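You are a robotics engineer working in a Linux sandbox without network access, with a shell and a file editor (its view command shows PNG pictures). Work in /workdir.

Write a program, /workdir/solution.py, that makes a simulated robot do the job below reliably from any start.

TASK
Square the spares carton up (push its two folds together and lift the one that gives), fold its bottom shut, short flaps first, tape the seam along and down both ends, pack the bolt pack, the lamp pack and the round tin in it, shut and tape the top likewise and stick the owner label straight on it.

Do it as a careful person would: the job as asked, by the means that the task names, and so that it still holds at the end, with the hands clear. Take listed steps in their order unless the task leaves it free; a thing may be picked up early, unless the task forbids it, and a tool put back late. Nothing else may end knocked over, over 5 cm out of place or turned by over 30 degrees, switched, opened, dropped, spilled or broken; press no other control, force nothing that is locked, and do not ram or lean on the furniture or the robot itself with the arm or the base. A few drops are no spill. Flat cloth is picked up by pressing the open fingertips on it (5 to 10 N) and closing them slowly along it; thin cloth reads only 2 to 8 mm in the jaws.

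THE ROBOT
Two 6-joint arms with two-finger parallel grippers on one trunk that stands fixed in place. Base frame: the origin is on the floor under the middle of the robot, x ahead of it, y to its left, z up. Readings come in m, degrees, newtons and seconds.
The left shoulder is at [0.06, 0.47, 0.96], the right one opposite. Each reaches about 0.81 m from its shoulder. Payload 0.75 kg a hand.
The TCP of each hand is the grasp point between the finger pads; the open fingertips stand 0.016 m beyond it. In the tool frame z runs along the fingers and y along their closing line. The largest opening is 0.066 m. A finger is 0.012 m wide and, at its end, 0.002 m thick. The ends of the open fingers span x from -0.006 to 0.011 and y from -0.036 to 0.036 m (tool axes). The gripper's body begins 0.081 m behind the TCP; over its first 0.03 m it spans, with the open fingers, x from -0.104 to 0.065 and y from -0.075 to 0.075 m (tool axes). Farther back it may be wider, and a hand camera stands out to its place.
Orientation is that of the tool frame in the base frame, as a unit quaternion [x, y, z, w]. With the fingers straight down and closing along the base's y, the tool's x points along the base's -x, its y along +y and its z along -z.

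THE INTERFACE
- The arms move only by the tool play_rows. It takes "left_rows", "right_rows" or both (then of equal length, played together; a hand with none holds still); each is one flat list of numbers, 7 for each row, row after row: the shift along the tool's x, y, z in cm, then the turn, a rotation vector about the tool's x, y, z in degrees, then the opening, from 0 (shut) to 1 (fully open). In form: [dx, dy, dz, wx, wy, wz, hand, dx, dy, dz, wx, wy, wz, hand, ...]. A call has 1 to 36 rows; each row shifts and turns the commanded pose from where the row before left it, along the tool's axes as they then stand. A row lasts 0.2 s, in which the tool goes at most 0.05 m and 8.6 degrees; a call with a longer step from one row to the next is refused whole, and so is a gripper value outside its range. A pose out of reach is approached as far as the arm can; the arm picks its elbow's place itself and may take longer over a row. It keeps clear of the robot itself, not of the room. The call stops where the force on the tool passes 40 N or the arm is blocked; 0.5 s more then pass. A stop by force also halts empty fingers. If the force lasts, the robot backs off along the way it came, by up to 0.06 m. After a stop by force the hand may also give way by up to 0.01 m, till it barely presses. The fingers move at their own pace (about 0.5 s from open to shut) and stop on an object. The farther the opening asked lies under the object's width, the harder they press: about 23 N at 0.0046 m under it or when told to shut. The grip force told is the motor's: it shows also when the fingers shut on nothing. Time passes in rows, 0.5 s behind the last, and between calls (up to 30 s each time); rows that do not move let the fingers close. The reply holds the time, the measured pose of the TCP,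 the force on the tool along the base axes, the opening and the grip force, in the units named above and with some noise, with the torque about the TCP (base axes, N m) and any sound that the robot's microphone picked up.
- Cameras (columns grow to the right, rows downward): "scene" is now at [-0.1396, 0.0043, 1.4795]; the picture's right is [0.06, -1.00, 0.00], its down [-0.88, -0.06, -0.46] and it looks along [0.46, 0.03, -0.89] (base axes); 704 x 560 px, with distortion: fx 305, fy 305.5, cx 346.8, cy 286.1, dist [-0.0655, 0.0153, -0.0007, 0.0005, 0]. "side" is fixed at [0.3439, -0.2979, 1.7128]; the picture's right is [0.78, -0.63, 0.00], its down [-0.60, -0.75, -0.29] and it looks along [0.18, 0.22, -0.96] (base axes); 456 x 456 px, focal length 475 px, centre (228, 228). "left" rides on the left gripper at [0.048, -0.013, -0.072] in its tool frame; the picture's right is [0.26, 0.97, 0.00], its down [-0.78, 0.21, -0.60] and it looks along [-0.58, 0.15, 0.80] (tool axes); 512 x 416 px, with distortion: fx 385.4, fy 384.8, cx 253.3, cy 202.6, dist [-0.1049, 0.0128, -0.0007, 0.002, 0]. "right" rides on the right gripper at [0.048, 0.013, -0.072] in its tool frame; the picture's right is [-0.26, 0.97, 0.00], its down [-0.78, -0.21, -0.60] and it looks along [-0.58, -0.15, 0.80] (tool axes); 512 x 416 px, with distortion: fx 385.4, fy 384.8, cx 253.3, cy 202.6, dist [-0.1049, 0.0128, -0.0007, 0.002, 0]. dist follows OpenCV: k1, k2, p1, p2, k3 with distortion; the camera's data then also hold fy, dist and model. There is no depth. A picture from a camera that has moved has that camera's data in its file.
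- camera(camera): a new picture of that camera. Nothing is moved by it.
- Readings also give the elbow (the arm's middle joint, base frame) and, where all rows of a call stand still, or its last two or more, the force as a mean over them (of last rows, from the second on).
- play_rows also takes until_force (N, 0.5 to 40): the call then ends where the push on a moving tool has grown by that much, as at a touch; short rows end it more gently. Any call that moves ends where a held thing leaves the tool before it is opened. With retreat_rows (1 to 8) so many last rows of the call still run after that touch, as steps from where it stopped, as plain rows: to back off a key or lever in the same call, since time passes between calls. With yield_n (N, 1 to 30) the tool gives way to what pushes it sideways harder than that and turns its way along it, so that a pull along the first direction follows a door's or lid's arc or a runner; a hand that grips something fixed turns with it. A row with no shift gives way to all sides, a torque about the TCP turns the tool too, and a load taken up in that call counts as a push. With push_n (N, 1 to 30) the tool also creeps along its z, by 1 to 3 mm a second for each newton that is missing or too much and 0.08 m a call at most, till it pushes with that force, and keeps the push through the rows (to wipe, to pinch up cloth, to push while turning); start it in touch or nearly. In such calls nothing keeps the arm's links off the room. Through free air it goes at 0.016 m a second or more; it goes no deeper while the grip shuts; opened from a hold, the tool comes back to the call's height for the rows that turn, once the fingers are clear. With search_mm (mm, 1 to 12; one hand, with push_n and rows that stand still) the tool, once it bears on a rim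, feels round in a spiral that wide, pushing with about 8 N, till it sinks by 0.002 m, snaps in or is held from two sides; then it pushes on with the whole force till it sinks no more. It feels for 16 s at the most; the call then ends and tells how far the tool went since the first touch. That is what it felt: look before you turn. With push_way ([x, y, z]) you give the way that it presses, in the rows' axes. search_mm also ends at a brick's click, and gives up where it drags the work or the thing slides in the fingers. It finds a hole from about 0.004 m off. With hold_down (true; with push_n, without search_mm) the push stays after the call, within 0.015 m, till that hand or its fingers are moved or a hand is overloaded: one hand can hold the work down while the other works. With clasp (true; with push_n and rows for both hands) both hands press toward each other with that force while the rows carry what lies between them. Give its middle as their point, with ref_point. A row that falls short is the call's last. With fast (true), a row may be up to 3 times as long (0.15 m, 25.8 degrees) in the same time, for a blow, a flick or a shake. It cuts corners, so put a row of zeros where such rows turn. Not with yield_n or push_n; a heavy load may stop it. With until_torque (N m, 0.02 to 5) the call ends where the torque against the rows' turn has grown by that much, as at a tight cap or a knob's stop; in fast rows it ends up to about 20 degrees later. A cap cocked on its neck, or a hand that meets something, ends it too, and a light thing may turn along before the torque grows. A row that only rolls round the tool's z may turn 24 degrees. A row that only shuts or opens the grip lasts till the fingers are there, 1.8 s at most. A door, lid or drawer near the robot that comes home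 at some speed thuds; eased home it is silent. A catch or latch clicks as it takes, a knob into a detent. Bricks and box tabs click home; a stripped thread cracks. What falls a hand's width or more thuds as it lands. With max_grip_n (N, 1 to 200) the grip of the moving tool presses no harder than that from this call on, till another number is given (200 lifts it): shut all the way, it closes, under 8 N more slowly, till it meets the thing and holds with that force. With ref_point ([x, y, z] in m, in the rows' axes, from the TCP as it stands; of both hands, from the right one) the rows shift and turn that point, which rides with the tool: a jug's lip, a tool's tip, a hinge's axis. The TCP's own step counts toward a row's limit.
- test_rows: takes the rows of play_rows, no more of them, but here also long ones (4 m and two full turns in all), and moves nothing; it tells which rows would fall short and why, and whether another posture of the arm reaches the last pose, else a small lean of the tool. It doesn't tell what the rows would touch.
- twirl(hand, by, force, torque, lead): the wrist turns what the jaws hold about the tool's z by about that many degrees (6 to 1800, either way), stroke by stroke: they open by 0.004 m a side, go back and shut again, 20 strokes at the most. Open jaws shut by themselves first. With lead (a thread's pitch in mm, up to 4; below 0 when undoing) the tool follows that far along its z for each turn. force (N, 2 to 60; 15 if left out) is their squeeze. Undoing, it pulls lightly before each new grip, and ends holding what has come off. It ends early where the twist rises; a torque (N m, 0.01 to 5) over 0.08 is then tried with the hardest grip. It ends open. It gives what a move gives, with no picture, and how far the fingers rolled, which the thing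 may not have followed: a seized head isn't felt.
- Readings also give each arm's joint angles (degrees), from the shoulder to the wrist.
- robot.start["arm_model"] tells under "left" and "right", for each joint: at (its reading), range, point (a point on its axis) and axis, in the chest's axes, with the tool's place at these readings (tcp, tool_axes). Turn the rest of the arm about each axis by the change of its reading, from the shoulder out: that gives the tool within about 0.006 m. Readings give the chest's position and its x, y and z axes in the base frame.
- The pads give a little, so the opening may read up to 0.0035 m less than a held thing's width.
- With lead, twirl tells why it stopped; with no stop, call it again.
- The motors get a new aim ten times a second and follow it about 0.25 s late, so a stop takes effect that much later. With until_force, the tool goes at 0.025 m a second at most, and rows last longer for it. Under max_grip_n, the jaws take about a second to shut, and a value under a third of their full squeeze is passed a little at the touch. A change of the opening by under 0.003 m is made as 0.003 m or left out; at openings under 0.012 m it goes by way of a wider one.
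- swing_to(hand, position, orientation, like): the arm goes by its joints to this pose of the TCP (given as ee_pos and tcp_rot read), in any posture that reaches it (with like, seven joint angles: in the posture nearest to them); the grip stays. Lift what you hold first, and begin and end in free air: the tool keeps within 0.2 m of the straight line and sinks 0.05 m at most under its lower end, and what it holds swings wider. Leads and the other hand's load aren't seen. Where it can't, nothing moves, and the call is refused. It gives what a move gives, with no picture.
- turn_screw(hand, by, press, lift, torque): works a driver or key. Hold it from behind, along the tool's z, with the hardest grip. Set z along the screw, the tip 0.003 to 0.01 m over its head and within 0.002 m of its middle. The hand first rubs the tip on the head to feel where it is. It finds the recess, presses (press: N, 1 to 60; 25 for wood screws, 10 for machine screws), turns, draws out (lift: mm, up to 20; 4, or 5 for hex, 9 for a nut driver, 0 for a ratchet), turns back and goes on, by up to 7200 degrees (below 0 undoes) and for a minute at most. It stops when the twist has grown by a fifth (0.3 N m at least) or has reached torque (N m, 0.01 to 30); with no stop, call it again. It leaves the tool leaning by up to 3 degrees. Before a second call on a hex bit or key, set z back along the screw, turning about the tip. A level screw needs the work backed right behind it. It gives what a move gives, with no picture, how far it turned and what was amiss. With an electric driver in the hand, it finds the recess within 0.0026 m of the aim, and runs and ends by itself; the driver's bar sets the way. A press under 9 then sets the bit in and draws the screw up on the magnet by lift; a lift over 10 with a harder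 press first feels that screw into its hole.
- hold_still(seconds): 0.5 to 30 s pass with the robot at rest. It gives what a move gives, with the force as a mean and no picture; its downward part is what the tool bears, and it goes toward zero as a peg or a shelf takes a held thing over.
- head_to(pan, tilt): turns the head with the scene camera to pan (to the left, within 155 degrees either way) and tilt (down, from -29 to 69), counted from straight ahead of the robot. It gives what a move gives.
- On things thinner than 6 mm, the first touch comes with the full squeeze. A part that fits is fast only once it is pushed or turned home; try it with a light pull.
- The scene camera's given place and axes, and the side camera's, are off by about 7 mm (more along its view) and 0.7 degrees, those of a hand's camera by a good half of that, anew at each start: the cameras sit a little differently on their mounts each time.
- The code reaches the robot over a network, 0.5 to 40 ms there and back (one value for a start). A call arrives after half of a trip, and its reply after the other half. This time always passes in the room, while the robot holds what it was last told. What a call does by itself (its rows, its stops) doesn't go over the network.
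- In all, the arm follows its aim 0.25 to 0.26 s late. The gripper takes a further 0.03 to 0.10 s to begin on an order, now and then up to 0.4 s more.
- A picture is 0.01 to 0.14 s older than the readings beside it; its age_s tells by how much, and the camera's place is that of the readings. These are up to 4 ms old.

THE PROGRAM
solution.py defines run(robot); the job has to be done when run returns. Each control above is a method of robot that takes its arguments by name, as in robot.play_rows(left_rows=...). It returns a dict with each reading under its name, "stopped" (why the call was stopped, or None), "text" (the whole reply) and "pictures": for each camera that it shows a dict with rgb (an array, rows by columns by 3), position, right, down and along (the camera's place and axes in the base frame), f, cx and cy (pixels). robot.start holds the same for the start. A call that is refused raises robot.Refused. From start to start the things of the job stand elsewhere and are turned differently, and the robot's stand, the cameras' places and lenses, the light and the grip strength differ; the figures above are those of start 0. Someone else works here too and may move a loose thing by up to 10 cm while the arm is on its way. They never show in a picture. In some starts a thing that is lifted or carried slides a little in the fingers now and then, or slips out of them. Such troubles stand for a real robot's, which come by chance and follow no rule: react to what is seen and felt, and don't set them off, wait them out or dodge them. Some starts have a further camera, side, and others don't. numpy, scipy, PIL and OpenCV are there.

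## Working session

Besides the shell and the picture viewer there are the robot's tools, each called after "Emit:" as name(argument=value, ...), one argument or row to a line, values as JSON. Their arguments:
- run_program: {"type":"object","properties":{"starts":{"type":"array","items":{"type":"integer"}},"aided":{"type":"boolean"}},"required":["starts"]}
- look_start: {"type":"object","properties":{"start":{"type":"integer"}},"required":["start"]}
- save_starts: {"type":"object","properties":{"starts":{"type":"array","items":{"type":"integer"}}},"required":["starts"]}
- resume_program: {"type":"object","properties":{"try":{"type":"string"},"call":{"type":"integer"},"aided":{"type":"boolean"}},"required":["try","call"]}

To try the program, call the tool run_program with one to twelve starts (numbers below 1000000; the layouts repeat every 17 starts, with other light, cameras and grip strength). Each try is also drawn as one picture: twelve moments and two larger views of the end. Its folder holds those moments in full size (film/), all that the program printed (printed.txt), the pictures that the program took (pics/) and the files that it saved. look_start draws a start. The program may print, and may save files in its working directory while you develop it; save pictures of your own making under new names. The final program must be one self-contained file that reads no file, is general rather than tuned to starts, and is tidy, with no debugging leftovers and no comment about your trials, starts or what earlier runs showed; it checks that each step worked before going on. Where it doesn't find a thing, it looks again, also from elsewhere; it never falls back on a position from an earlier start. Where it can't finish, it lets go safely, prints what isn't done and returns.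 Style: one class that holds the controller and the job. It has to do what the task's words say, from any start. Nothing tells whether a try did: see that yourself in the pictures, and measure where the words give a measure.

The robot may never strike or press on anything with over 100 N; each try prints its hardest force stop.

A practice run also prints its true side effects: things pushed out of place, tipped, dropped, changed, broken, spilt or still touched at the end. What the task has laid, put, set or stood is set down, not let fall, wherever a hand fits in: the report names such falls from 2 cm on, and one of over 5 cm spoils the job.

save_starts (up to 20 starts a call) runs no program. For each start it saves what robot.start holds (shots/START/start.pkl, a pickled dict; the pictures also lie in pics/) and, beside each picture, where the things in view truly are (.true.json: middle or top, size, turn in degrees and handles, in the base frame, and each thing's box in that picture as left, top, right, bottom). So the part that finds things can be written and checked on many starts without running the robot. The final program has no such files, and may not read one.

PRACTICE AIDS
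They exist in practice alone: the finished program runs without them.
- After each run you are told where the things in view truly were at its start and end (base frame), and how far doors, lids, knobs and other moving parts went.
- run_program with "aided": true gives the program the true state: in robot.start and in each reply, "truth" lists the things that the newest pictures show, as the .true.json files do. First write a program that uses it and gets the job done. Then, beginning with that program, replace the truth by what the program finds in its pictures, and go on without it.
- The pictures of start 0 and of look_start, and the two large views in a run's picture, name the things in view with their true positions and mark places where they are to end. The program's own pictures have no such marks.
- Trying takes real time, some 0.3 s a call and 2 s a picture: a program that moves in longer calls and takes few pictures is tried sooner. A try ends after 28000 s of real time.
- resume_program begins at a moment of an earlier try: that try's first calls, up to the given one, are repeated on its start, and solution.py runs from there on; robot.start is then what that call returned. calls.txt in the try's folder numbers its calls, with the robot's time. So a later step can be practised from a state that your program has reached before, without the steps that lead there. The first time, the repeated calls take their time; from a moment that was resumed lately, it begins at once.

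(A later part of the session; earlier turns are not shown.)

```bash
cd /workdir && ls && wc -l src/*.py && cat src/j_tape.py
```

```text
__pycache__
dev
mk
pics
runs
shots
solution.py
src
src_066
src_070
src_before_perception
start0
v
   153 src/a_geom.py
   138 src/b_camera.py
   112 src/c_world.py
   188 src/c_xfind.py
   240 src/d_motion.py
   124 src/e_see.py
   141 src/f_plan.py
   126 src/g_find.py
   202 src/h_square.py
   191 src/i_fold.py
   160 src/j_tape.py
   111 src/k_pack.py
    82 src/l_label.py
    41 src/m_job.py
  2009 total

    # ----------------------------------------------------------------- taping

    def gun_ways(self, spot, held, back=0.0):
        """The waypoints that reach the lying gun by a spot of its handle and raise it on its head, and the hand's swivel.

        On the way to the third one the gun turns in the jaws, until the fingers lean along the handle by `held`."""
        gun, options = self.things['gun'], []
        for tilt, swivel in itertools.product((0, 6, 12, 20), range(0, -23, -2)):
            G = rz(swivel - back) @ gun.R
            hold = way(gun.p + gun.R @ spot, G @ gun_grip(spot, tilt).R, 0.05)
            ways = [moved(hold, 0.08 * Z), hold]
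            for share, over in ((0, 0), (0.33, 0), (0.67, 0), (1, 0), (1.4, 0.05)):
                pitch = held - tilt + share * (64 - held + tilt)
                p = hold.p - G[:, 0] * max(0, hold.p[0] - 0.47) * min(1, pitch / 64)
                p[2] = TABLE - 0.002 + over - ((GUN_SKIN - spot) @ ry(pitch)[2]).min()
                ways.append(way(p, rz(-50 * share) @ G @ ry(pitch) @ gun_grip(spot, held).R, 0.0))
            options.append((1e-4 * abs(swivel) + 2e-4 * tilt, ways, (ways, swivel)))
        return self.choose('right', options, self.around('gun'), 0.008)

    def carry_gun(self, spot, tilt):
        """Notes how the hand sits on the gun."""
        arm = self.arm['right']
        grip = self.gun_grip = gun_grip(spot, tilt)
        arm.load = (GUN_MASS, (GUN_BALANCE - grip.p) @ grip.R)
        arm.held, arm.nose = (GUN_SKIN - grip.p) @ grip.R, (ROLLER - grip.p) @ grip.R

    def take_gun(self):
        """Takes the gun with the fingers leant along its handle, so that they can keep it from twisting."""
        tilt = 34 if self.box.p[2] > TABLE + HIGH else 39
        ways, _ = self.grasp('right', 'gun', lambda: self.gun_ways(GUN_GRIP, tilt), 0.022, 10)
        self.locate_carton(self.look('scene'))
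        self.arm['right'].load = (GUN_MASS / 2, O)
        self.move(right=ways[2], speed=0.06)
        self.note('raised')
        self.jaws(200, right=0.0)
        self.carry_gun(GUN_GRIP, tilt)
        self.note('regripped')
        self.move(right=ways[3:], speed=0.08)
        self.note('lifted')

    def see_gun_in_hand(self):
        """Looks how the gun has settled in the jaws."""
        (p, R), grip, view = self.pose('right'), self.gun_grip, self.look('scene')

        def model(x):
            return [p + (part - x[:3]) @ gun_grip(x[:3], x[3]).R @ R.T for part in KINDS['gun'].parts]

        sight = (view, coloured(view, KINDS['gun'].colours), view.free)
        x, quality = max((fit_outline([sight], model, [*grip.p, grip.tilt + more], (0.008, 0.001, 0.004, 8))
                          for more in (5, 15, -5)), key=lambda fit: fit[1])
        self.note(f'  gun in hand {(x * [1000, 1000, 1000, 1]).round(1)} q {quality:.2f}', None)
        if quality > 0.4:
            self.carry_gun(x[:3], x[3])
        self.note('in hand')

    def put_gun_back(self):
        ways, self.gun_swivel = self.gun_ways(self.gun_grip.p, self.gun_grip.tilt, self.gun_swivel)
        self.travel(but=('gun',), right=ways[:1:-1])
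        self.move(right=ways[-2:1:-1], speed=0.08)
        self.note('on its head')
        self.unload('right')
        self.move(right=moved(ways[1], 0, 0.0), speed=0.06, options={'max_grip_n': 10})
        self.note('laid')
        self.jaws(200, right=0.05)
        self.move(right=ways[0])
        G = rz(heading(np.cross(Z, ways[1].R[:, 1])))
        self.things['gun'] = way(ways[1].p - G @ self.gun_grip.p, G)

    def roller_at(self, along, height, lean, push=(0, 0)):
        """The waypoint that sets the gun's roller over the seam, its handle leant the way of the run."""
        run = self.box.R[:, 0]
        G = frame(np.cross(Z, run), x=-Z * cos(lean) - run * sin(lean))
        spot = self.box.p + along * run + (HIGH / 2 + BOARD / 2 + height) * Z
        return way(spot + G @ (self.gun_grip.p - ROLLER), G @ self.gun_grip.R, None, push[0] * run + push[1] * Z)

    def roll(self, *stops, speed=0.04):
        """Takes the roller through stops given as for roller_at, and tells whether tape was heard to come off."""
        self.move(speed=speed, spin=22, right=[self.roller_at(*stop) for stop in stops])
        self.note(f'{np.round(stops[-1][:3], 3)}')
        return 'rip' in self.sounds

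    def start_tape(self):
        """Lays the tape up the far end and onto the top, clear of the step where the long flaps end."""
        r, far = ROLLER_RADIUS, -LONG / 2 - BOARD - ROLLER_RADIUS
        beside = [(far - 0.02, 0.035, 24), (far - 0.02, -0.005, 16), (far - 0.015, -0.058, 10)]
        self.travel(but=('gun',), right=[self.roller_at(*stop) for stop in
                                         (*beside, (far, r, -12), (-far, r, 15), (-far, -0.06, 55))])
        self.see_gun_in_hand()
        self.roll(*beside, speed=0.1)
        self.settle('right')
        self.roll((far, -0.058, 10, (4, 0)), (far, -0.014, 15, (4, 0)), (far, -0.002, 12, (2, 0)))
        self.roll((far + 0.006, r + 0.01, 4, (0, 1)), (far + 0.027, r + 0.008, -10), (far + 0.032, r, -12, (0.5, -6)))
        self.roll((-0.035, r, -12, (0.5, -7)))

    def end_tape(self):
        """Lays the tape on to the near end and down it, and cuts it with the blade."""
        r, near = ROLLER_RADIUS, LONG / 2 + BOARD + ROLLER_RADIUS
        self.roll((near - 0.042, r, 6, (0.5, -7)), (near - 0.02, r, 15, (0, -4)), speed=0.05)
        self.roll((near, r, 35), (near + 0.007, 0.002, 55), (near + 0.007, -0.009, 55))
        for height, force in ((-0.01, 4), (-0.007, 4.5), (-0.012, 6), (-0.006, 6)):
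            if self.roll((near, height, 55, (-force, 0))):
                break
        self.roll((near, -0.016, 55, (-5, 0)), (near, -0.053, 52, (-5, 0)), speed=0.03)
        for lean in (45, 40, 35, 30):
            self.roll((near + 4e-4 * max(0, 42 - lean), -0.057, lean, (-4, 0)))
            if 'snap' in self.sounds:
                break
        self.roll((near + 0.04, -0.057, 33), (near + 0.05, 0.04, 20), speed=0.08)

    def tape_seam(self):
        """Rolls the tape up the far end, along the seam and down the near end, and cuts it there."""
        self.start_tape()
        w = flap(self.box, 3, -42)
        rest = self.flap_push(3, 90, frame(w.along * sin(-20) - w.reach * cos(-20), y=w.face), 0.0, 0.03, 0.02)
        self.move(speed=0.08, left=[self.shifted('left', 0.015 * Z), moved(rest, 0.015 * Z), rest,
                                    way(rest.p, rest.R, push=-12 * Z)])
        self.end_tape()

    def tape_gaps(self):
        """Looks at the seam and both ends, and names those where the tape's line looks like the board beside it."""
        def spots(along, down):
            line = np.column_stack(np.broadcast_arrays(along, 0.0, (HIGH + BOARD) / 2 - down))
            return self.box.p + (line + np.outer((-0.009, 0.009, -0.05, 0.05), Y)[:, None]) @ self.box.R.T

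        end, downs, scene = LONG / 2 + BOARD, np.linspace(0.012, 0.034, 6), self.look('scene')
        eyes = [self.box.p + self.box.R @ [-0.21, across, 0.15] for across in (0.12, 0.16, 0.08)]
        far, gaps = self.inspect('right', spots(-end, downs).mean((0, 1)), eyes), []
        for part, view, points in (('the seam', scene, spots(np.linspace(-0.11, 0.11, 23), 0.0)),
                                   ('the near end', scene, spots(end, downs)), ('the far end', far, spots(-end, downs))):
            tint = tints(view, points)
            change = np.linalg.norm(tint[:2, None] - tint[None, 2:], axis=-1).max(1).mean(0)
            self.note(f'  tape {part} {np.sort(change)[[0, 1, 2, -1]].round(2)}', None)
            if (change < 0.07).mean() > 0.2:
                gaps.append(part)
        return gaps

    def tape(self):
        """Tapes the flaps that the left hand holds shut and puts the gun back; once more if tape is missing."""
        for again in range(3):
            if again:
                self.travel(right=None)
                self.find('gun', hands=('right',))
            if not self.arm['left'].push.any():
                self.hold_flaps((70, 90))
            try:
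                self.take_gun()
                self.tape_seam()
            except RuntimeError:
                if len(self.arm['right'].held):
                    raise
                self.release('right')
                continue
            self.move(left=self.shifted('left', [0, 0.03, 0.05]))
            self.put_gun_back()
            self.travel(left=None)
            self.find_carton()
            if not self.tape_gaps():
                return
        raise RuntimeError('the tape does not cover the seam and both ends')
```

```bash
cd /workdir && cat dev/x.py && cat dev/r.py && cat dev/g.sh && cat mk && cat dev/w.py
```

```text
def main(b):
    b.see_gun_in_hand()
    r, far = ROLLER_RADIUS, -LONG / 2 - BOARD - ROLLER_RADIUS
    b.roll((far - 0.02, -0.005, 16), (far - 0.015, -0.058, 8), speed=0.1)
    b.settle('right')
    F = 8
    b.roll((far, -0.058, 6, (F, 0)), (far, -0.045, 7, (F, 0)))
    b.roll((far, -0.03, 8, (F, 0)))
    b.roll((far, -0.012, 9, (F, 0)))
    b.roll((far - .012, -0.002, 8), (far - 0.006, r + 0.014, 4), (far + 0.027, r + 0.012, 0), (far + 0.032, r, 0, (0.5, -6)))
    b.roll((-0.035, r, 0, (0.5, -7)))
    w = flap(b.box, 3, -42)
    rest = b.flap_push(3, 90, frame(w.along * sin(-20) - w.reach * cos(-20), y=w.face), 0.0, 0.03, 0.02)
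    b.move(speed=0.08, left=[b.shifted('left', 0.015 * Z), moved(rest, 0.015 * Z), rest, way(rest.p, rest.R, push=-12 * Z)])
    near = -far
    b.roll((near - 0.042, r, 4, (0.5, -7)), (near - 0.02, r, 12, (0, -4)), speed=0.05)
    b.roll((near, r, 35), (near + 0.007, 0.002, 55), (near + 0.007, -0.009, 55))
    b.roll((near, -0.012, 57, (-F, 0)))
    b.roll((near, -0.03, 57, (-F, 0)), speed=0.03)
    b.roll((near, -0.053, 55, (-F, 0)), speed=0.03)
    for lean in (48, 43, 38, 33):
        b.roll((near + 4e-4 * max(0, 42 - lean), -0.057, lean, (-4, 0)))
        if 'snap' in b.sounds: break
    b.roll((near + 0.04, -0.057, 33), (near + 0.05, 0.04, 20), speed=0.08)
    b.look('scene')
QUIET = True
RESUME = ('071_start37', 120)
#!/bin/bash
# gun log
sed -n "/${2:-gripped}/,\$p" /workdir/runs/$1*/printed.txt | grep -v "^ *$\|q 0.[7-9].* c \|^chose" | sed -E 's/ L\[[^R]*R\[/ R[/; s/\| C.*//; s/pitch,twist//; s/ M \[[^,]*,[^,]*,/ M[/' | tr '\n' '~' | sed -E 's/~ +roller/ ro/g; s/~/\n/g; s/  +/ /g; s/, / /g' | cut -c1-170
#!/bin/bash
cd /workdir; cat dev/dog.py src/[a-y]*.py dev/truth.py dev/dev.py "$@" > solution.py; python3 -m py_compile solution.py; grep -n "^ *while " solution.py; true
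WATCH = ['round tin', 'lamp pack', 'bolt pack', 'owner label']
def main(b):
    b.work()
    b.see('end', ['scene'])
QUIET = True
```

```bash
cd /workdir && cat src/c_world.py && cat src/d_motion.py
```

```text
# ------------------------------------------------------ the things of the job

# The carton: inner length and width, height of the long and short walls, flap length and board thickness.
LONG, SHORT, HIGH, LOW, FLAP, BOARD = 0.24, 0.17, 0.101, 0.093, 0.086, 0.0035
# The heading of the seam, toward the robot and its left, at which both arms reach all flaps and the tape's whole run.
SEAM = 155.0


def body(p, R, size):
    return SimpleNamespace(p=np.array(p, float), R=R, size=np.array(size, float))


def carton(p, R, skew=90.0, flaps=((0, 0, 0, 0), (0, 0, 0, 0))):
    """The carton's state: middle, axes (length, width, tube), corner angle, and its upper and lower flaps' folds."""
    return SimpleNamespace(p=np.array(p, float), R=R, skew=float(skew), flaps=np.array(flaps, float))


def lying(fold, yaw, skew):
    """The carton on its front wall, by the middle of its left fold on the table."""
    R = rz(yaw) @ np.column_stack([Y, Z, X])
    return carton(fold + R @ [-(LONG + SHORT * cos(skew)) / 2, BOARD + SHORT * sin(skew) / 2, 0], R, skew)


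def wall(box, k):
    """Wall k (0 and 2 are the short ones): its middle, outward and lengthwise directions, length and height."""
    across = np.array([-cos(box.skew), sin(box.skew), 0])
    sign = 1 if k < 2 else -1
    if k % 2:
        middle, out, length, height = across * SHORT / 2, Y, LONG, HIGH
    else:
        middle, out, length, height = X * LONG / 2, np.cross(across, Z), SHORT, LOW
    middle = box.p + sign * box.R @ (middle + out * BOARD / 2)
    return SimpleNamespace(p=middle, hinge=middle + box.R[:, 2] * height / 2, out=sign * box.R @ out,
                           along=sign * box.R @ np.cross(Z, out), length=length, height=height)


def flap(box, k, fold):
    """Wall k with the directions of its upper flap at this fold: from the crease to the edge, and off its outside."""
    w, tube = wall(box, k), box.R[:, 2]
    w.reach, w.face = tube * cos(fold) - w.out * sin(fold), w.out * cos(fold) + tube * sin(fold)
    return w


def panels(box):
    """The four walls, the four upper flaps and the four lower flaps as thin bodies."""
    walls, tube = [wall(box, k) for k in range(4)], box.R[:, 2]
    parts = [body(w.p, frame(w.out, y=tube), (w.length, w.height, BOARD)) for w in walls]
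    for up, folds in zip((tube, -tube), box.flaps):
        for w, fold in zip(walls, folds):
            reach = up * cos(fold) - w.out * sin(fold)
            parts.append(body(w.p + up * w.height / 2 + reach * FLAP / 2,
                              frame(w.out * cos(fold) + up * sin(fold), y=reach), (w.length - 0.006, FLAP, BOARD)))
    return parts


def skin(corners, step=0.014):
    """Points all over a six-sided body whose corners are ordered as block() orders them."""
    c = np.reshape(corners, (2, 2, 2, 3))
    shares = [np.linspace(0, 1, 2 + int(np.linalg.norm(np.diff(c, axis=k), axis=-1).max() / step)) for k in range(3)]
    points = np.einsum('ia,jb,kc,abcd->ijkd', *(np.column_stack([1 - t, t]) for t in shares), c)
    outer = np.ones(points.shape[:3], bool)
    outer[1:-1, 1:-1, 1:-1] = False
    return points[outer]


def corners_of(thing):
    return thing.p + block(*np.outer(thing.size, (-0.5, 0.5))) @ thing.R.T


FINGER_SKIN = np.vstack([skin(finger_points(0)[0][k:k + 8], 0.008) for k in (0, 4, 8)])
PALM_SKIN = np.vstack([skin(corners) for corners in HAND_BLOCKS])
FURNITURE = (body((0.7, 0, TABLE - 0.1), np.eye(3), (1.1, 2, 0.2)), body((-0.1, 0, 0.73), np.eye(3), (0.56, 1.3, 0.2)))


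def finger_skin(opening):
    finger = FINGER_SKIN + [0, opening / 2, 0]
    return np.vstack([finger, finger * [1, -1, 1]])


def hand_skin(opening):
    return np.vstack([finger_skin(opening), PALM_SKIN])


def gap(points, bodies):
    """The least distance of the points from the bodies; below zero inside one."""
    least, middle = 0.1, points.mean(0)
    radius = np.linalg.norm(points - middle, axis=1).max()
    for thing in bodies:
        if np.linalg.norm(np.maximum(np.abs((middle - thing.p) @ thing.R) - thing.size / 2, 0)) < radius + least:
            d = np.abs((points - thing.p) @ thing.R) - thing.size / 2
            least = min(least, (np.linalg.norm(np.maximum(d, 0), axis=1) + np.minimum(d.max(1), 0)).min())
    return least



# The tape gun, in its own axes as it lies on its side: x from the handle to the roller, z up.
GUN_GRIP, GUN_BALANCE, GUN_MASS = np.array([-0.047, -0.017, -0.008]), np.array([0.025, -0.003, 0.0]), 0.36
ROLLER, ROLLER_RADIUS, ROLL = np.array([0.142, -0.051, 0.0]), 0.012, np.array([0.038, 0.011, 0.0])
GUN_SKIN = np.vstack([skin(block((-0.153, -0.022), (-0.027, -0.007), (-0.015, 0.015))),
                      skin(block((0.09, 0.154), (-0.063, -0.02), (-0.028, 0.026))),
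                      [ROLL + rz(a) @ [0.052, 0, z] for a in range(0, 360, 15) for z in (-0.028, 0, 0.028)]])


def gun_grip(spot, tilt):
    """The hand on the gun's handle, in the gun's axes, its fingers leant so far toward the roller."""
    return SimpleNamespace(p=np.array(spot), R=ry(-tilt) @ frame(-Z, -Y), tilt=tilt)


# What is packed, from the right end on: size, and where along the carton it is lowered and where it is set down.
GOODS = {'round tin': ((0.055, 0.055, 0.031), -0.075, -0.089), 'lamp pack': ((0.1, 0.046, 0.04), -0.024, -0.037),
         'bolt pack': ((0.085, 0.05, 0.035), 0.029, 0.019)}
class Packer:
    """The controller of both arms, and the job."""

    def __init__(self, robot):
        self.robot = robot
        self.reply = robot.start
        self.head = None
        self.box = None
        self.depth = None
        self.gun_grip = None
        self.gun_swivel = 0.0
        self.things = {}
        self.sounds = ''
        self.arm = {}
        for hand in HANDS:
            arm = self.arm[hand] = SimpleNamespace(
                offset=np.zeros(6), shift=np.zeros(3), mount=np.zeros(6), slip=np.zeros(6), push=np.zeros(3),
                load=(0.0, np.zeros(3)), held=np.zeros((0, 3)), nose=np.zeros(3), back=None, grip=self.width(hand),
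                command=self.reading(hand))
            arm.q = self.joints(hand)

    # -------------------------------------------------------------- the arms

    def reading(self, hand):
        return (np.array(self.reply[hand + '_ee_pos']),
                Rotation.from_quat(self.reply[hand + '_tcp_rot']).as_matrix())

    def width(self, hand):
        return float(self.reply[hand + '_gripper_width'])

    def force(self, hand):
        return np.array(self.reply[hand + '_force'])

    def read_joints(self, hand):
        """The joint readings, sharpened by the finer reading of the TCP."""
        q = np.delete(np.array(self.reply[hand + '_joint angles'], float), 2)
        p, _, points, axes = chain(hand, q)
        J = np.radians(np.cross(axes, p - points).T)
        return q + J.T @ np.linalg.solve(J @ J.T + 4e-6 * np.eye(3), self.reading(hand)[0] - p)

    def joints(self, hand):
        return self.read_joints(hand) + self.arm[hand].offset

    def placed(self, hand, q):
        p, R = fk(hand, q)
        return p + self.arm[hand].shift, R

    def pose(self, hand):
        """Where the tool truly is."""
        return self.placed(hand, self.joints(hand))

    def aim(self, hand):
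        """Where the tool was last sent."""
        return self.placed(hand, self.arm[hand].q)

    def miss(self, hand):
        return self.pose(hand)[0] - self.aim(hand)[0]

    def solve(self, hand, p, R, near=None):
        return ik(hand, p - self.arm[hand].shift, R, near)

    def lead(self, hand, q, slip, push):
        """How far the command must lead the joints against friction, weight and a wanted push."""
        p, R, points, axes = chain(hand, q)
        mass, centre = self.arm[hand].load

        def torque(at, force):
            return (np.cross(at - points, force) * axes).sum(1)

        own = (torque((points[1] + points[2]) / 2, -7.85 * Z) * [1, 1, 0, 0, 0, 0]
               + torque((points[2] + points[3]) / 2, -7.36 * Z) * [1, 1, 1, 0, 0, 0]
               + torque(points[3] + R @ [-0.015, 0, 0.09], -7.36 * Z))
        carried = torque(p + R @ centre, -9.81 * mass * Z)
        return (slip * (FRICTION + LOAD_FRICTION * np.abs(own + carried)) - DROOP * own
                + np.degrees((torque(p + R @ self.arm[hand].nose, push) - carried) / STIFFNESS))

    def rows_for(self, paths):
        """The rows for lists of (joints, opening, push) of equal length, and the step that each row belongs to."""
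        rows, steps = {hand: [] for hand in paths}, []
        for k, states in enumerate(zip(*paths.values())):
            moves = {}
            for hand, (q, grip, push) in zip(paths, states):
                arm = self.arm[hand]
                arm.slip, arm.q, arm.push = np.clip(arm.slip + (q - arm.q) / 0.15, -1, 1), q, push
                (p0, R0), arm.command = arm.command, fk(hand, q - arm.offset + self.lead(hand, q, arm.slip, push))
                moves[hand] = (R0, arm.command[0] - p0, turn_of(R0.T @ arm.command[1]), np.clip(grip / JAW, 0, 1))
            parts = 1 + int(max(max(np.linalg.norm(d) / 0.049, np.linalg.norm(w) / 8.5) for _, d, w, _ in moves.values()))
            steps += [k] * parts
            for hand, (R0, d, w, opening) in moves.items():
                rows[hand] += [[*((R0 @ turned(w * i / parts)).T @ d * 100 / parts), *(w / parts), opening]
                               for i in range(parts)]
        return rows, steps

    def play(self, paths, **options):
        """Plays lists of (joints, opening, push), one list a hand. Returns why it stopped, or None.

        A flap that gives way in the jaws counts with the robot as a lost thing; the hands go on after such a stop."""
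        count, self.sounds = max(len(path) for path in paths.values()), ''
        paths = {hand: path + path[-1:] * (count - len(path)) for hand, path in paths.items()}
        for _ in range(6):
            rows, steps = self.rows_for(paths)
            for part in np.array_split(np.arange(len(steps)), -(-len(steps) // 36)):
                self.reply = self.robot.play_rows(
                    **{hand + '_rows': [float(v) for i in part for v in rows[hand][i]] for hand in paths}, **options)
                self.sounds += ' '.join(re.findall('heard: (.*)', self.reply['text']))
                short = re.search(r'out of reach.*?row (\d+)', self.reply['text'])
                stopped = self.reply['stopped'] or (short and 'a pose was out of reach')
                if stopped:
                    break
            row = re.search(r'stopped in row (\d+)', self.reply['text']) or short
            last = part[min(int(row[1]), len(part)) - 1 if row else -1]
            for hand in paths:
                self.arm[hand].grip = rows[hand][last][6] * JAW
            if stopped:
                self.take_over(paths, HANDS if self.reply['stopped'] else paths)
            if 'left the tool' not in str(stopped):
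                break
            for hand in paths:
                if len(self.arm[hand].held):
                    self.reply = self.robot.hold_still(seconds=1.0)
                    if self.width(hand) < 0.012:
                        self.unload(hand)
                        raise RuntimeError(f'the {hand} hand lost what it held')
            paths = {hand: path[steps[last]:] for hand, path in paths.items()}
        return stopped

    def take_over(self, moving, halted):
        """Starts afresh from the measured poses, as the robot does after a stop; a resting hand presses again."""
        for hand in halted:
            arm = self.arm[hand]
            arm.command = self.reading(hand)
            if hand in moving:
                arm.q, arm.slip, arm.push = self.joints(hand), np.zeros(6), np.zeros(3)
        for hand in set(halted) - set(moving):
            arm = self.arm[hand]
            rows, _ = self.rows_for({hand: [(arm.q, arm.grip, arm.push)]})
            self.reply = self.robot.play_rows(**{hand + '_rows': np.ravel(rows[hand]).tolist()})

    def swing_to(self, hand, q):
        """Goes to a posture by the robot's own way. Returns why it stopped, or None."""
        arm = self.arm[hand]
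        aim = q - arm.offset + self.lead(hand, q, arm.slip, O)
        p, R = fk(hand, aim)
        self.reply = self.robot.swing_to(hand=hand, position=p.tolist(), like=np.insert(aim, 2, 0).tolist(),
                                         orientation=Rotation.from_matrix(R).as_quat().tolist())
        arm.q, arm.command = q, (p, R)
        self.note('swung')
        if self.reply['stopped']:
            self.take_over([hand], HANDS)
        return self.reply['stopped']

    def traverse(self, hand, path):
        """Plays one hand's path; where the wrist is nearly straight, rows leave its way open, so it goes by its joints."""
        skipped = []
        for straight, steps in itertools.groupby(path, lambda step: abs(step[0][4]) < 13):
            steps = list(steps)
            if straight:
                skipped = steps
                continue
            try:
                stopped = skipped and self.swing_to(hand, steps[0][0])
            except self.robot.Refused:
                stopped = self.play({hand: skipped})
            stopped = stopped or self.play({hand: steps})
            if stopped:
                return stopped
        return None

    def plan(self, goals, speed, spin, start=None):
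        """Joint paths along straight lines through the waypoints, the hands in step; None if out of reach."""
        state, paths = {}, {hand: [] for hand in goals}
        for hand in goals:
            arm = self.arm[hand]
            q = arm.q if start is None else start[hand]
            state[hand] = (q, way(*self.placed(hand, q), arm.grip, arm.push))
        for k in range(max(len(ways) for ways in goals.values())):
            legs = {}
            for hand, ways in goals.items():
                a, b = state[hand][1], ways[min(k, len(ways) - 1)]
                legs[hand] = (a, b, turn_of(a.R.T @ b.R))
            count = max(1, int(np.ceil(5 * max(max(np.linalg.norm(b.p - a.p) / speed, np.linalg.norm(w) / spin)
                                               for a, b, w in legs.values()) - 1e-6)))
            for hand, (a, b, w) in legs.items():
                q, grip = state[hand][0], a.grip if b.grip is None else b.grip
                for t in np.arange(1, count + 1) / count:
                    before, q = q, self.solve(hand, a.p + t * (b.p - a.p), a.R @ turned(t * w), q)
                    if margin(q) < 0 or np.abs(q - before).max() > 50:
                        return None
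                    paths[hand].append((q, grip, a.push + t * (b.push - a.push)))
                state[hand] = (q, way(b.p, b.R, grip, b.push))
        return paths

    def move(self, speed=0.15, spin=35.0, options=None, **goals):
        """Moves one hand or both through waypoints. Returns why it stopped, or None."""
        goals = {hand: ways if isinstance(ways, list) else [ways] for hand, ways in goals.items()}
        paths = self.plan(goals, speed, spin)
        if paths is None:
            raise RuntimeError('a pose is out of reach of the ' + ' or '.join(goals) + ' arm')
        return self.play(paths, **(options or {}))

    def swing(self, **goals):
        """Moves by the joints to postures, given as (joints, opening)."""
        return self.play({hand: self.sweep(hand, self.arm[hand].q, q, self.arm[hand].grip if grip is None else grip)
                          for hand, (q, grip) in goals.items()})

    def trim(self, *hands, gain=0.7):
        """In free air: learns from the miss how the robot's command differs from the one kept here."""
        for hand in hands:
            arm = self.arm[hand]
            (p, R), (p0, R0) = fk(hand, self.read_joints(hand)), fk(hand, arm.q - arm.offset)
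            arm.command = (arm.command[0] + gain * (p - p0), turned(gain * turn_of(R @ R0.T)) @ arm.command[1])

    def settle(self, *hands, within=0.0012, tries=3):
        """In free air: corrects the hands until they are where they were sent."""
        for _ in range(tries):
            paths = {}
            for hand in hands:
                arm = self.arm[hand]
                if within < np.linalg.norm(self.miss(hand)) < 0.025:
                    self.trim(hand)
                    paths[hand] = [(arm.q, arm.grip, arm.push)]
                    arm.q = self.joints(hand)
            if not paths:
                return
            self.play(paths)

    def jaws(self, force=None, **openings):
        """Opens or shuts the jaws where they are."""
        options = {} if force is None else {'max_grip_n': force}
        return self.play({hand: [(self.arm[hand].q, grip, self.arm[hand].push)] * 2
                          for hand, grip in openings.items()}, **options)

    def shifted(self, hand, by, grip=None):
        p, R = self.aim(hand)
        return way(p + by, R, grip)

    def unload(self, hand):
        arm = self.arm[hand]
        arm.load, arm.held, arm.nose = (0.0, np.zeros(3)), np.zeros((0, 3)), np.zeros(3)
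```

```bash
cd /workdir && cat dev/dev.py dev/truth.py && ls runs | tail -8 && dev/g.sh 073 "gun in hand" | head -40
```

```text
import pickle, time, traceback
np.set_printoptions(precision=4, suppress=True, linewidth=200)
DOWN = frame(-Z, Y)
class Spy:
    def __init__(self, robot, n=0):
        self.r, self.n, self.start, self.Refused = robot, n, robot.start, robot.Refused
        self.truth = robot.start.get('truth', [])
    def __getattr__(self, name):
        f = getattr(self.r, name)
        def g(**k):
            r = f(**k)
            self.n += 1
            self.truth = r.get('truth', self.truth)
            extra = [l for l in r['text'].split('\n') if l and not l.startswith(('t:', 'left_', 'right_', 'left joints', 'right joints', 'chest', 'head', 'taken', 'stops so far'))]
            if extra: print(f'   #{self.n}', ' / '.join(extra).replace(' (the readings are from after the stop); the commanded pose is now the measured one', '')[:200])
            return r
        return g

class Dev(Packer):
    def __init__(self, robot, resume=None, call=0):
        Packer.__init__(self, Spy(robot, call))
        self.states = {}
        if resume:
            import glob
            S = pickle.load(open(glob.glob(f'/workdir/runs/{resume}*/states.pkl')[0], 'rb'))
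            k = max(n for n in S if n <= call)
            self.__dict__.update(pickle.loads(S[k]))
            self.states = {n: v for n, v in S.items() if n <= k}
            for a in self.arm.values(): a.__dict__.setdefault('held', np.zeros((0, 3))); a.__dict__.setdefault('nose', np.zeros(3))
    def keep(self):
        self.states[self.robot.n] = pickle.dumps({k: v for k, v in self.__dict__.items() if k not in ('robot', 'reply', 'states') and not k.startswith('_') and not callable(v)})
    def play(self, paths, **o):
        r = Packer.play(self, paths, **o)
        self.keep()
        return r
    def move(self, speed=0.15, spin=35.0, options=None, **goals):
        try:
            return Packer.move(self, speed, spin, options, **goals)
        except RuntimeError:
            for h, g in goals.items():
                print('   from', h, self.arm[h].q.round())
                for w in (g if isinstance(g, list) else [g])[:14]:
                    q = self.solve(h, w.p, w.R); print('   ', w.p, None if q is None else q.round())
            raise
    def look(self, camera):
        v = Packer.look(self, camera)
        v.truth, v.n = self.T(), self.robot.n
        v.tools = {h: self.pose(h) for h in HANDS}
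        self._views = getattr(self, '_views', []) + [v]
        return v
    def T(self):
        return {t['name'].replace('spares carton', '').strip(): t for t in self.robot.truth}
    def see(self, tag, cams=(), hands=HANDS):
        for c in cams: self.robot.camera(camera=c) if c == 'side' else self.look(c)
        T = self.T()
        s = f"#{self.robot.n} {tag}"
        for h in hands:
            p, R = self.pose(h)
            s += f" {h[0].upper()}{(p*1000).round().astype(int)}e{((p-self.aim(h)[0])*1000).round().astype(int)}F{np.round(self.force(h)).astype(int)}w{self.width(h)*1000:.0f}"
        c = true_box(T)
        if c: s += ' | ' + show(c)
        s += ' ' + ' '.join(''.join(w[0] for w in n.split()[:2]) + f"{t['now']:.0f}" for n, t in sorted(T.items()) if 'flap' in n and abs(t['now']) > 1.5)
        for n in WATCH:
            if n in T and np.abs(np.subtract(T[n]['centre'], LAST.get(n, 0))).max() > .002:
                LAST[n] = T[n]['centre']; s += f" {n[:4]}{(np.array(T[n]['centre'])*1000).round().astype(int)}y{T[n]['yaw']:.0f}"
        print(' '.join(s.split()).replace('[ ', '['), flush=True)
        self.keep()
        return T

def run(robot):
    b = Dev(robot, *RESUME)
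    try:
        main(b)
    except Exception:
        print(''.join(traceback.format_exc().splitlines(True)[-12:]))
    pickle.dump(b.states, open('states.pkl', 'wb'))
    b.keep(); pickle.dump(b.states, open('states.pkl', 'wb'))
    pickle.dump(getattr(b, '_views', []), open('views.pkl', 'wb'))
    if QUIET: print('\n' * 3000)
RESUME = ()
WATCH = ()
LAST = {}
QUIET = False
def peek(b, hand, eye, target, tag='v'):
    best = None
    for a in range(0, 360, 20):
        w = looking(hand, np.array(eye, float), target, rz(a) @ X + 0.01 * Z)
        q = b.solve(hand, w.p, w.R)
        if margin(q) > 3:
            low = min(p[:, 2].min() for p in b.arm_parts(hand, q, JAW))
            s = min(low, 0.80) - 0.0001 * np.abs(q - b.arm[hand].q).sum()
            if low > 0.785 and (best is None or s > best[0]): best = (s, q)
    if best is None: print('no view', eye); return
    b.swing(**{hand: (best[1], None)}); b.see(tag, [hand], hands=[hand])
def _note(self, tag, cams=()): print(tag) if cams is None else self.see(tag, cams)
Dev.note = _note
FAKE = False
def sync(b, tag='sync'):
    T = b.see(tag, ['scene', 'side'] if 'side' in b.robot.start['pictures'] or SIDECAM else ['scene'], [])
    if not FAKE and true_box(T):
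        b.box = true_box(T)
        if b.box.R[2, 2] > 0.99: b.box.R = rz(heading(b.box.R[:, 0]))
SIDECAM = True
def _follow(self, hand, ways):
    r = Packer.follow(self, hand, ways)
    if r is None and VERBOSE:
        print('  no:', ' | '.join(f"{np.linalg.norm(w.p - HAND * w.R[:, 2] - SHOULDER[hand]):.3f}" + ('' if self.solve(hand, w.p, w.R) is None else str(self.solve(hand, w.p, w.R)[[1, 3, 4, 5]].round().astype(int).tolist())) for w in ways[:3] + ways[-2:]))
    return r
Dev.follow = _follow
VERBOSE = False
def true_grip(b):
    t = b.T().get('red tape gun')
    if not t: return b.gun_grip
    p, R = b.pose('right')
    c, h = (np.array(t['centre']) - p) @ R, (np.array(t['handles'][0]) - p) @ R
    x = unit((c - h) * [1, 0, 1]); G = np.column_stack([x, -Y, np.cross(x, -Y)])
    return way(-c @ G, G.T)
def gun(b, tag, cams=()):
    b.see(tag, cams)
    t = b.T().get('red tape gun')
    if not t: return
    p, R = b.pose('right'); G = R @ b.gun_grip.R.T
    c, h = np.array(t['centre']), np.array(t['handles'][0])
    u, v = G @ unit([0.0943, 0.017, 0]), unit(c - h)
    w = np.degrees(np.arcsin(np.cross(u, v))); G2 = turned(w) @ G
    box = true_box(b.T()) or b.box
    r = (c + G2 @ ROLLER - box.p) @ box.R - (HIGH / 2 + BOARD / 2) * Z
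    print('    roller', (r * 1000).round().astype(int).tolist(), 'grip', ((p - c) @ G2 * 1000).round().astype(int).tolist(), 'pitch,twist', (w @ G)[1:].round(1).tolist(),
          'lean', round(np.degrees(np.arctan2(-G2[:, 0] @ b.box.R[:, 0], -G2[2, 0]))), 'M', (np.array(b.reply['right_moment']) @ G).round(2).tolist(), 'w', b.width('right'), b.reply.get('right_grasp_force'))
def _note(self, tag, cams=()):
    if cams is None: print(tag)
    elif self.arm['right'].load[0] > .1 and self.gun_grip or tag == 'laid': gun(self, tag, cams)
    else: self.see(tag, cams)
Dev.note = _note
def _gih(self):
    gun(self, 'in hand', ['right']); self.carry_gun(true_grip(self))
if not hasattr(Packer, 'see_gun_in_hand'): Dev.see_gun_in_hand = _gih

def true_box(T):
    names = ('left', 'back', 'right', 'front')
    flaps = [[T.get(f'{n} {e} flap', {}).get('now', 0) for n in names] for e in ('top', 'bottom')]
    def pairs(skew):
        P = panels(carton(np.zeros(3), np.eye(3), skew, flaps)); A = []; B = []
        for k, n in enumerate(names):
            t = T.get('' if n == 'front' else n + ' wall')
            if t: A.append(P[k].p); B.append(t['centre'])
            for j, e in enumerate(('top', 'bottom')):
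                t, f = T.get(f'{n} {e} flap'), P[4 + 4 * j + k]
                if t: A += [f.p, f.p - f.R[:, 1] * FLAP / 2]; B += [t['centre'], t['pivot']]
        return np.array(A), np.array(B)
    sk = [180 - t['now'] if n == 'back wall' else t['now'] for n, t in T.items() if n.endswith(' wall')]
    best = None
    for skew in sk[:1] or range(2, 179):
        A, B = pairs(skew)
        if len(A) < 4: return None
        u, _, vt = np.linalg.svd((B - B.mean(0)).T @ (A - A.mean(0)))
        R = u @ np.diag([1, 1, np.linalg.det(u @ vt)]) @ vt; p = B.mean(0) - R @ A.mean(0)
        e = np.abs(A @ R.T + p - B).max()
        if best is None or e < best[0]: best = (e, carton(p, R, skew, flaps))
    c = best[1]; c.err = best[0]
    if c.R[2, 2] < -0.7:
        c.R = c.R @ rx(180); c.skew = 180 - c.skew; c.flaps = c.flaps[::-1][:, [0, 3, 2, 1]]
    if c.R[2, 2] > 0.7 and c.R[:, 0] @ (Y - 0.8 * X) < 0:
        c.R = c.R @ rz(180); c.flaps = c.flaps[:, [2, 3, 0, 1]]
    return c
def show(c):
    return f"C{(c.p*1000).round().astype(int)} h{heading(c.R[:,0]):.0f} r{np.degrees(np.arcsin(c.R[2,0])):.0f} t{np.degrees(np.arccos(min(1,c.R[2,2]))):.0f} s{c.skew:.0f}"
def true_things(T):
    out = {}
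    for n, k in (('bolt pack', 'bolt pack'), ('lamp pack', 'lamp pack'), ('round tin', 'round tin'), ('label feeder', 'feeder'), ('owner label', 'label'), ('red tape gun', 'gun')):
        if n in T: out[k] = body(T[n]['centre'], rz(T[n]['yaw']), T[n]['size'])
    return out
def seed(b, s):
    import glob, json
    T = {}
    for f in glob.glob(f'/workdir/shots/{s}/pics/*.true.json'):
        for t in json.load(open(f))['things']: T[t['name'].replace('spares carton', '').strip()] = t
    T.update(b.T())
    b.box, b.things = true_box(T), true_things(T)
    b.things['leaflet'] = body((b.box.p[0] + 0.32, 0, 0.85), np.eye(3), (0.12, 0.44, 0.27))
070_start37
070_start39
070_start41
070_start43
070_start46
071_start37
072_start37
073_start37
 gun in hand [-46.8 -17.1 -9.1 40.3] q 0.78
#121 in hand R[526 -89 1136]e[0 0 6]F[3 2 -7]w22 ro [-160 -19 38] grip [-52 -21 -13] [-0.9 -0.3] lean 24 M[ -0.25] w 0.0218 17.9
#122 [-0.151 -0.058 8. ] R[572 -111 1044]e[1 -5 2]F[-12 -5 -7]w22 ro [-155 7 -61] grip [-53 -20 -13] [-1.1 -0.3] lean 8 M[ -0.08] w 0.0218 18.2
#126 [-0.136 -0.045 7. ] R[545 -87 1050]e[-15 14 -5]F[6 -2 -10]w24 ro [-138 -2 -55] grip [-53 -19 -13] [-1.6 9.4] lean 13 M[ 0.71] w 0.0244 21.0
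 #127 heard: rip
#127 [-0.136 -0.03 8. ] R[542 -86 1067]e[-15 14 -3]F[6 -2 -10]w24 ro [-137 0 -39] grip [-53 -20 -13] [-1.9 9.1] lean 14 M[ 0.73] w 0.0244 21.4
 #128 heard: rip
#128 [-0.136 -0.012 9. ] R[539 -84 1086]e[-15 15 -2]F[6 -2 -9]w24 ro [-138 -3 -20] grip [-54 -20 -13] [-1.7 9.2] lean 15 M[ 0.67] w 0.0244 21.1
#129 [-0.104 0.012 0. ] R[552 -102 1118]e[-1 -4 8]F[9 4 10]w22 ro [-104 -25 12] grip [-55 -19 -16] [7.9 -0.6] lean 0 M[ -0.38] w 0.0218 18.7
#130 [-0.035 0.012 0. ] R[489 -73 1118]e[0 -2 8]F[9 3 9]w22 ro [-34 -23 12] grip [-55 -19 -16] [7.5 -0.8] lean -1 M[ -0.31] w 0.0218 17.8
 #132 heard: snap
#132 [0.116 0.012 12. ] R[315 -1 1119]e[2 -2 6]F[5 6 6]w22 ro [110 -24 12] grip [-54 -20 -14] [7.0 -0.5] lean 12 M[ -0.04] w 0.0218 18.3
#133 [0.143 -0.009 55. ] R[166 61 1036]e[-3 0 0]F[1 1 -1]w22 ro [140 -22 -12] grip [-55 -22 -13] [7.6 -0.8] lean 54 M[ -0.36] w 0.022 17.9
#134 [0.136 -0.012 57. ] R[185 57 1027]e[14 -3 -1]F[-3 3 -1]w25 ro [134 -5 -36] grip [-57 -21 -15] [3.7 -10.2] lean 48 M[ -1.12] w 0.0247 20.8
#135 [0.136 -0.03 57. ] R[185 55 1009]e[14 -5 -1]F[-5 4 -1]w25 ro [135 -3 -53] grip [-55 -21 -14] [3.5 -10.3] lean 48 M[ -1.11] w 0.0247 21.5
#136 [0.136 -0.053 55. ] R[188 53 992]e[12 -5 1]F[-7 5 1]w25 ro [135 -1 -72] grip [-56 -21 -14] [2.9 -10.5] lean 47 M[ -0.53] w 0.0247 20.7
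#137 [0.136 -0.057 48. ] R[195 50 1007]e[4 -2 4]F[-3 11 -5]w24 ro [148 -7 -72] grip [-56 -21 -14] [3.3 -10.1] lean 40 M[ -0.12] w 0.0245 21.0
#138 [0.136 -0.057 43. ] R[207 46 1015]e[3 -1 3]F[-4 12 -5]w24 ro [154 -9 -72] grip [-55 -20 -14] [3.6 -9.4] lean 36 M[ -0.24] w 0.0244 21.7
#139 [0.137 -0.057 38. ] R[213 43 1026]e[-3 1 4]F[-5 12 -3]w24 ro [166 -8 -69] grip [-55 -20 -14] [3.4 -9.6] lean 30 M[ -0.33] w 0.0244 21.0
#140 [0.139 -0.057 33. ] R[219 38 1033]e[-9 2 5]F[-7 12 -4]w24 ro [176 -9 -67] grip [-54 -20 -15] [3.9 -9.6] lean 25 M[ -0.47] w 0.0244 21.1
#141 [0.186 0.04 20. ] R[221 38 1139]e[-3 -1 1]F[0 0 -9]w24 ro [218 -12 32] grip [-54 -21 -15] [5.0 -8.3] lean 12 M[ -0.15] w 0.0239 21.4
```

```bash
cd /workdir && sed -n '/def finger_points/,/^$/p' src/*.py | head -30; grep -n "HAND_BLOCKS" -A4 src/a_geom.py src/b_camera.py | head -20; python3 dev/t.py 071 | grep -v "q 0.[6-9]" | sed -n 1,60p | cut -c1-150 | grep -n "held\|gripped\|raised\|lifted\|in hand"; cat src/m_job.py
```

```text
def finger_points(opening):
    """The corners of both fingers in the tool frame."""
    one = np.array([[x, y, z] for z, xs, ys in ((TIP, (-0.002, 0.009), (0, 0.002)),
                                               (-0.036, (-0.023, 0.026), (0.003, 0.025)),
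                                               (-0.055, (-0.028, 0.030), (0.004, 0.027)),
                                               (-0.078, (-0.021, 0.021), (0.006, 0.027)))
                    for x in xs for y in ys]) + [0, opening / 2, 0]
    return one, one * [1, -1, 1]

src/b_camera.py:64:HAND_BLOCKS = (block((-0.024, 0.024), (-0.075, 0.075), (-0.102, -0.078)),
src/b_camera.py-65-               block((0.024, 0.066), (-0.022, 0.022), (-0.097, -0.074)),
src/b_camera.py-66-               block((-0.106, -0.035), (-0.025, 0.025), (-0.150, -0.098)),
src/b_camera.py-67-               block((-0.035, 0.028), (-0.035, 0.035), (-0.215, -0.100)))
src/b_camera.py-68-
3:#97 held L[358 70 1028]e[-3 -3 1]F[1 -1 -3]w40 R[451 -151 919]e[0 0 6]F[1 1 6]w25 | C[420 -54 856] h155 r-0 t0 s92 rb91
7:#115 gripped R[531 -390 741]e[0 0 0]F[-1 -1 3]w25
8:#117 raised R[499 -391 846]e[1 -3 -1]F[7 1 -6]w23
11:#119 lifted R[470 -390 969]e[0 -3 2]F[11 0 -5]w22
13:#121 in hand R[526 -89 1136]e[0 0 6]F[2 1 -8]w22

    # ---------------------------------------------------------------- the job

    def stand_clear(self):
        """Puts what the hands hold back where it was taken, lets go of all else and parks the arms."""
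        for hand, arm in self.arm.items():
            if len(arm.held) or np.abs(arm.q - PARKED).max() > 5:
                self.move(**{hand: self.shifted(hand, O)})
                if not len(arm.held):
                    self.release(hand)
                    continue
                self.move(speed=0.08, **{hand: self.eased(hand, self.shifted(hand, 0.1 * Z))})
                if arm.load[0] == GUN_MASS:
                    self.put_gun_back()
                else:
                    self.travel(**{hand: arm.back})
                    self.move(speed=0.05, **{hand: arm.back})
                    self.release(hand)
        self.travel(left=None, right=None)

    def work(self):
        """Does the steps of the job in their order; where one fails, lets go and tells what is not done."""
        steps = [('looking the table over', self.survey, self.take_stock),
                 ('squaring the carton up', self.square_up, self.stand_up, self.true_up),
                 ('folding the bottom shut', self.shut), ('taping the bottom', self.tape),
                 ('packing', self.turn_over, self.pack_all),
                 ('folding the top shut', self.shut), ('taping the top', self.tape), ('labelling', self.label)]
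        for k, (_, *parts) in enumerate(steps):
            try:
                for part in parts:
                    part()
            except Exception as trouble:
                self.note(traceback.format_exc()[-1500:], None)
                print(f'Stopped, as {trouble}. Not done:', ', '.join(step[0] for step in steps[k:]))
                return self.give_up()

    def give_up(self):
        try:
            self.stand_clear()
        except Exception as trouble:
            print(f'The hands are not clear, as {trouble}.')
```

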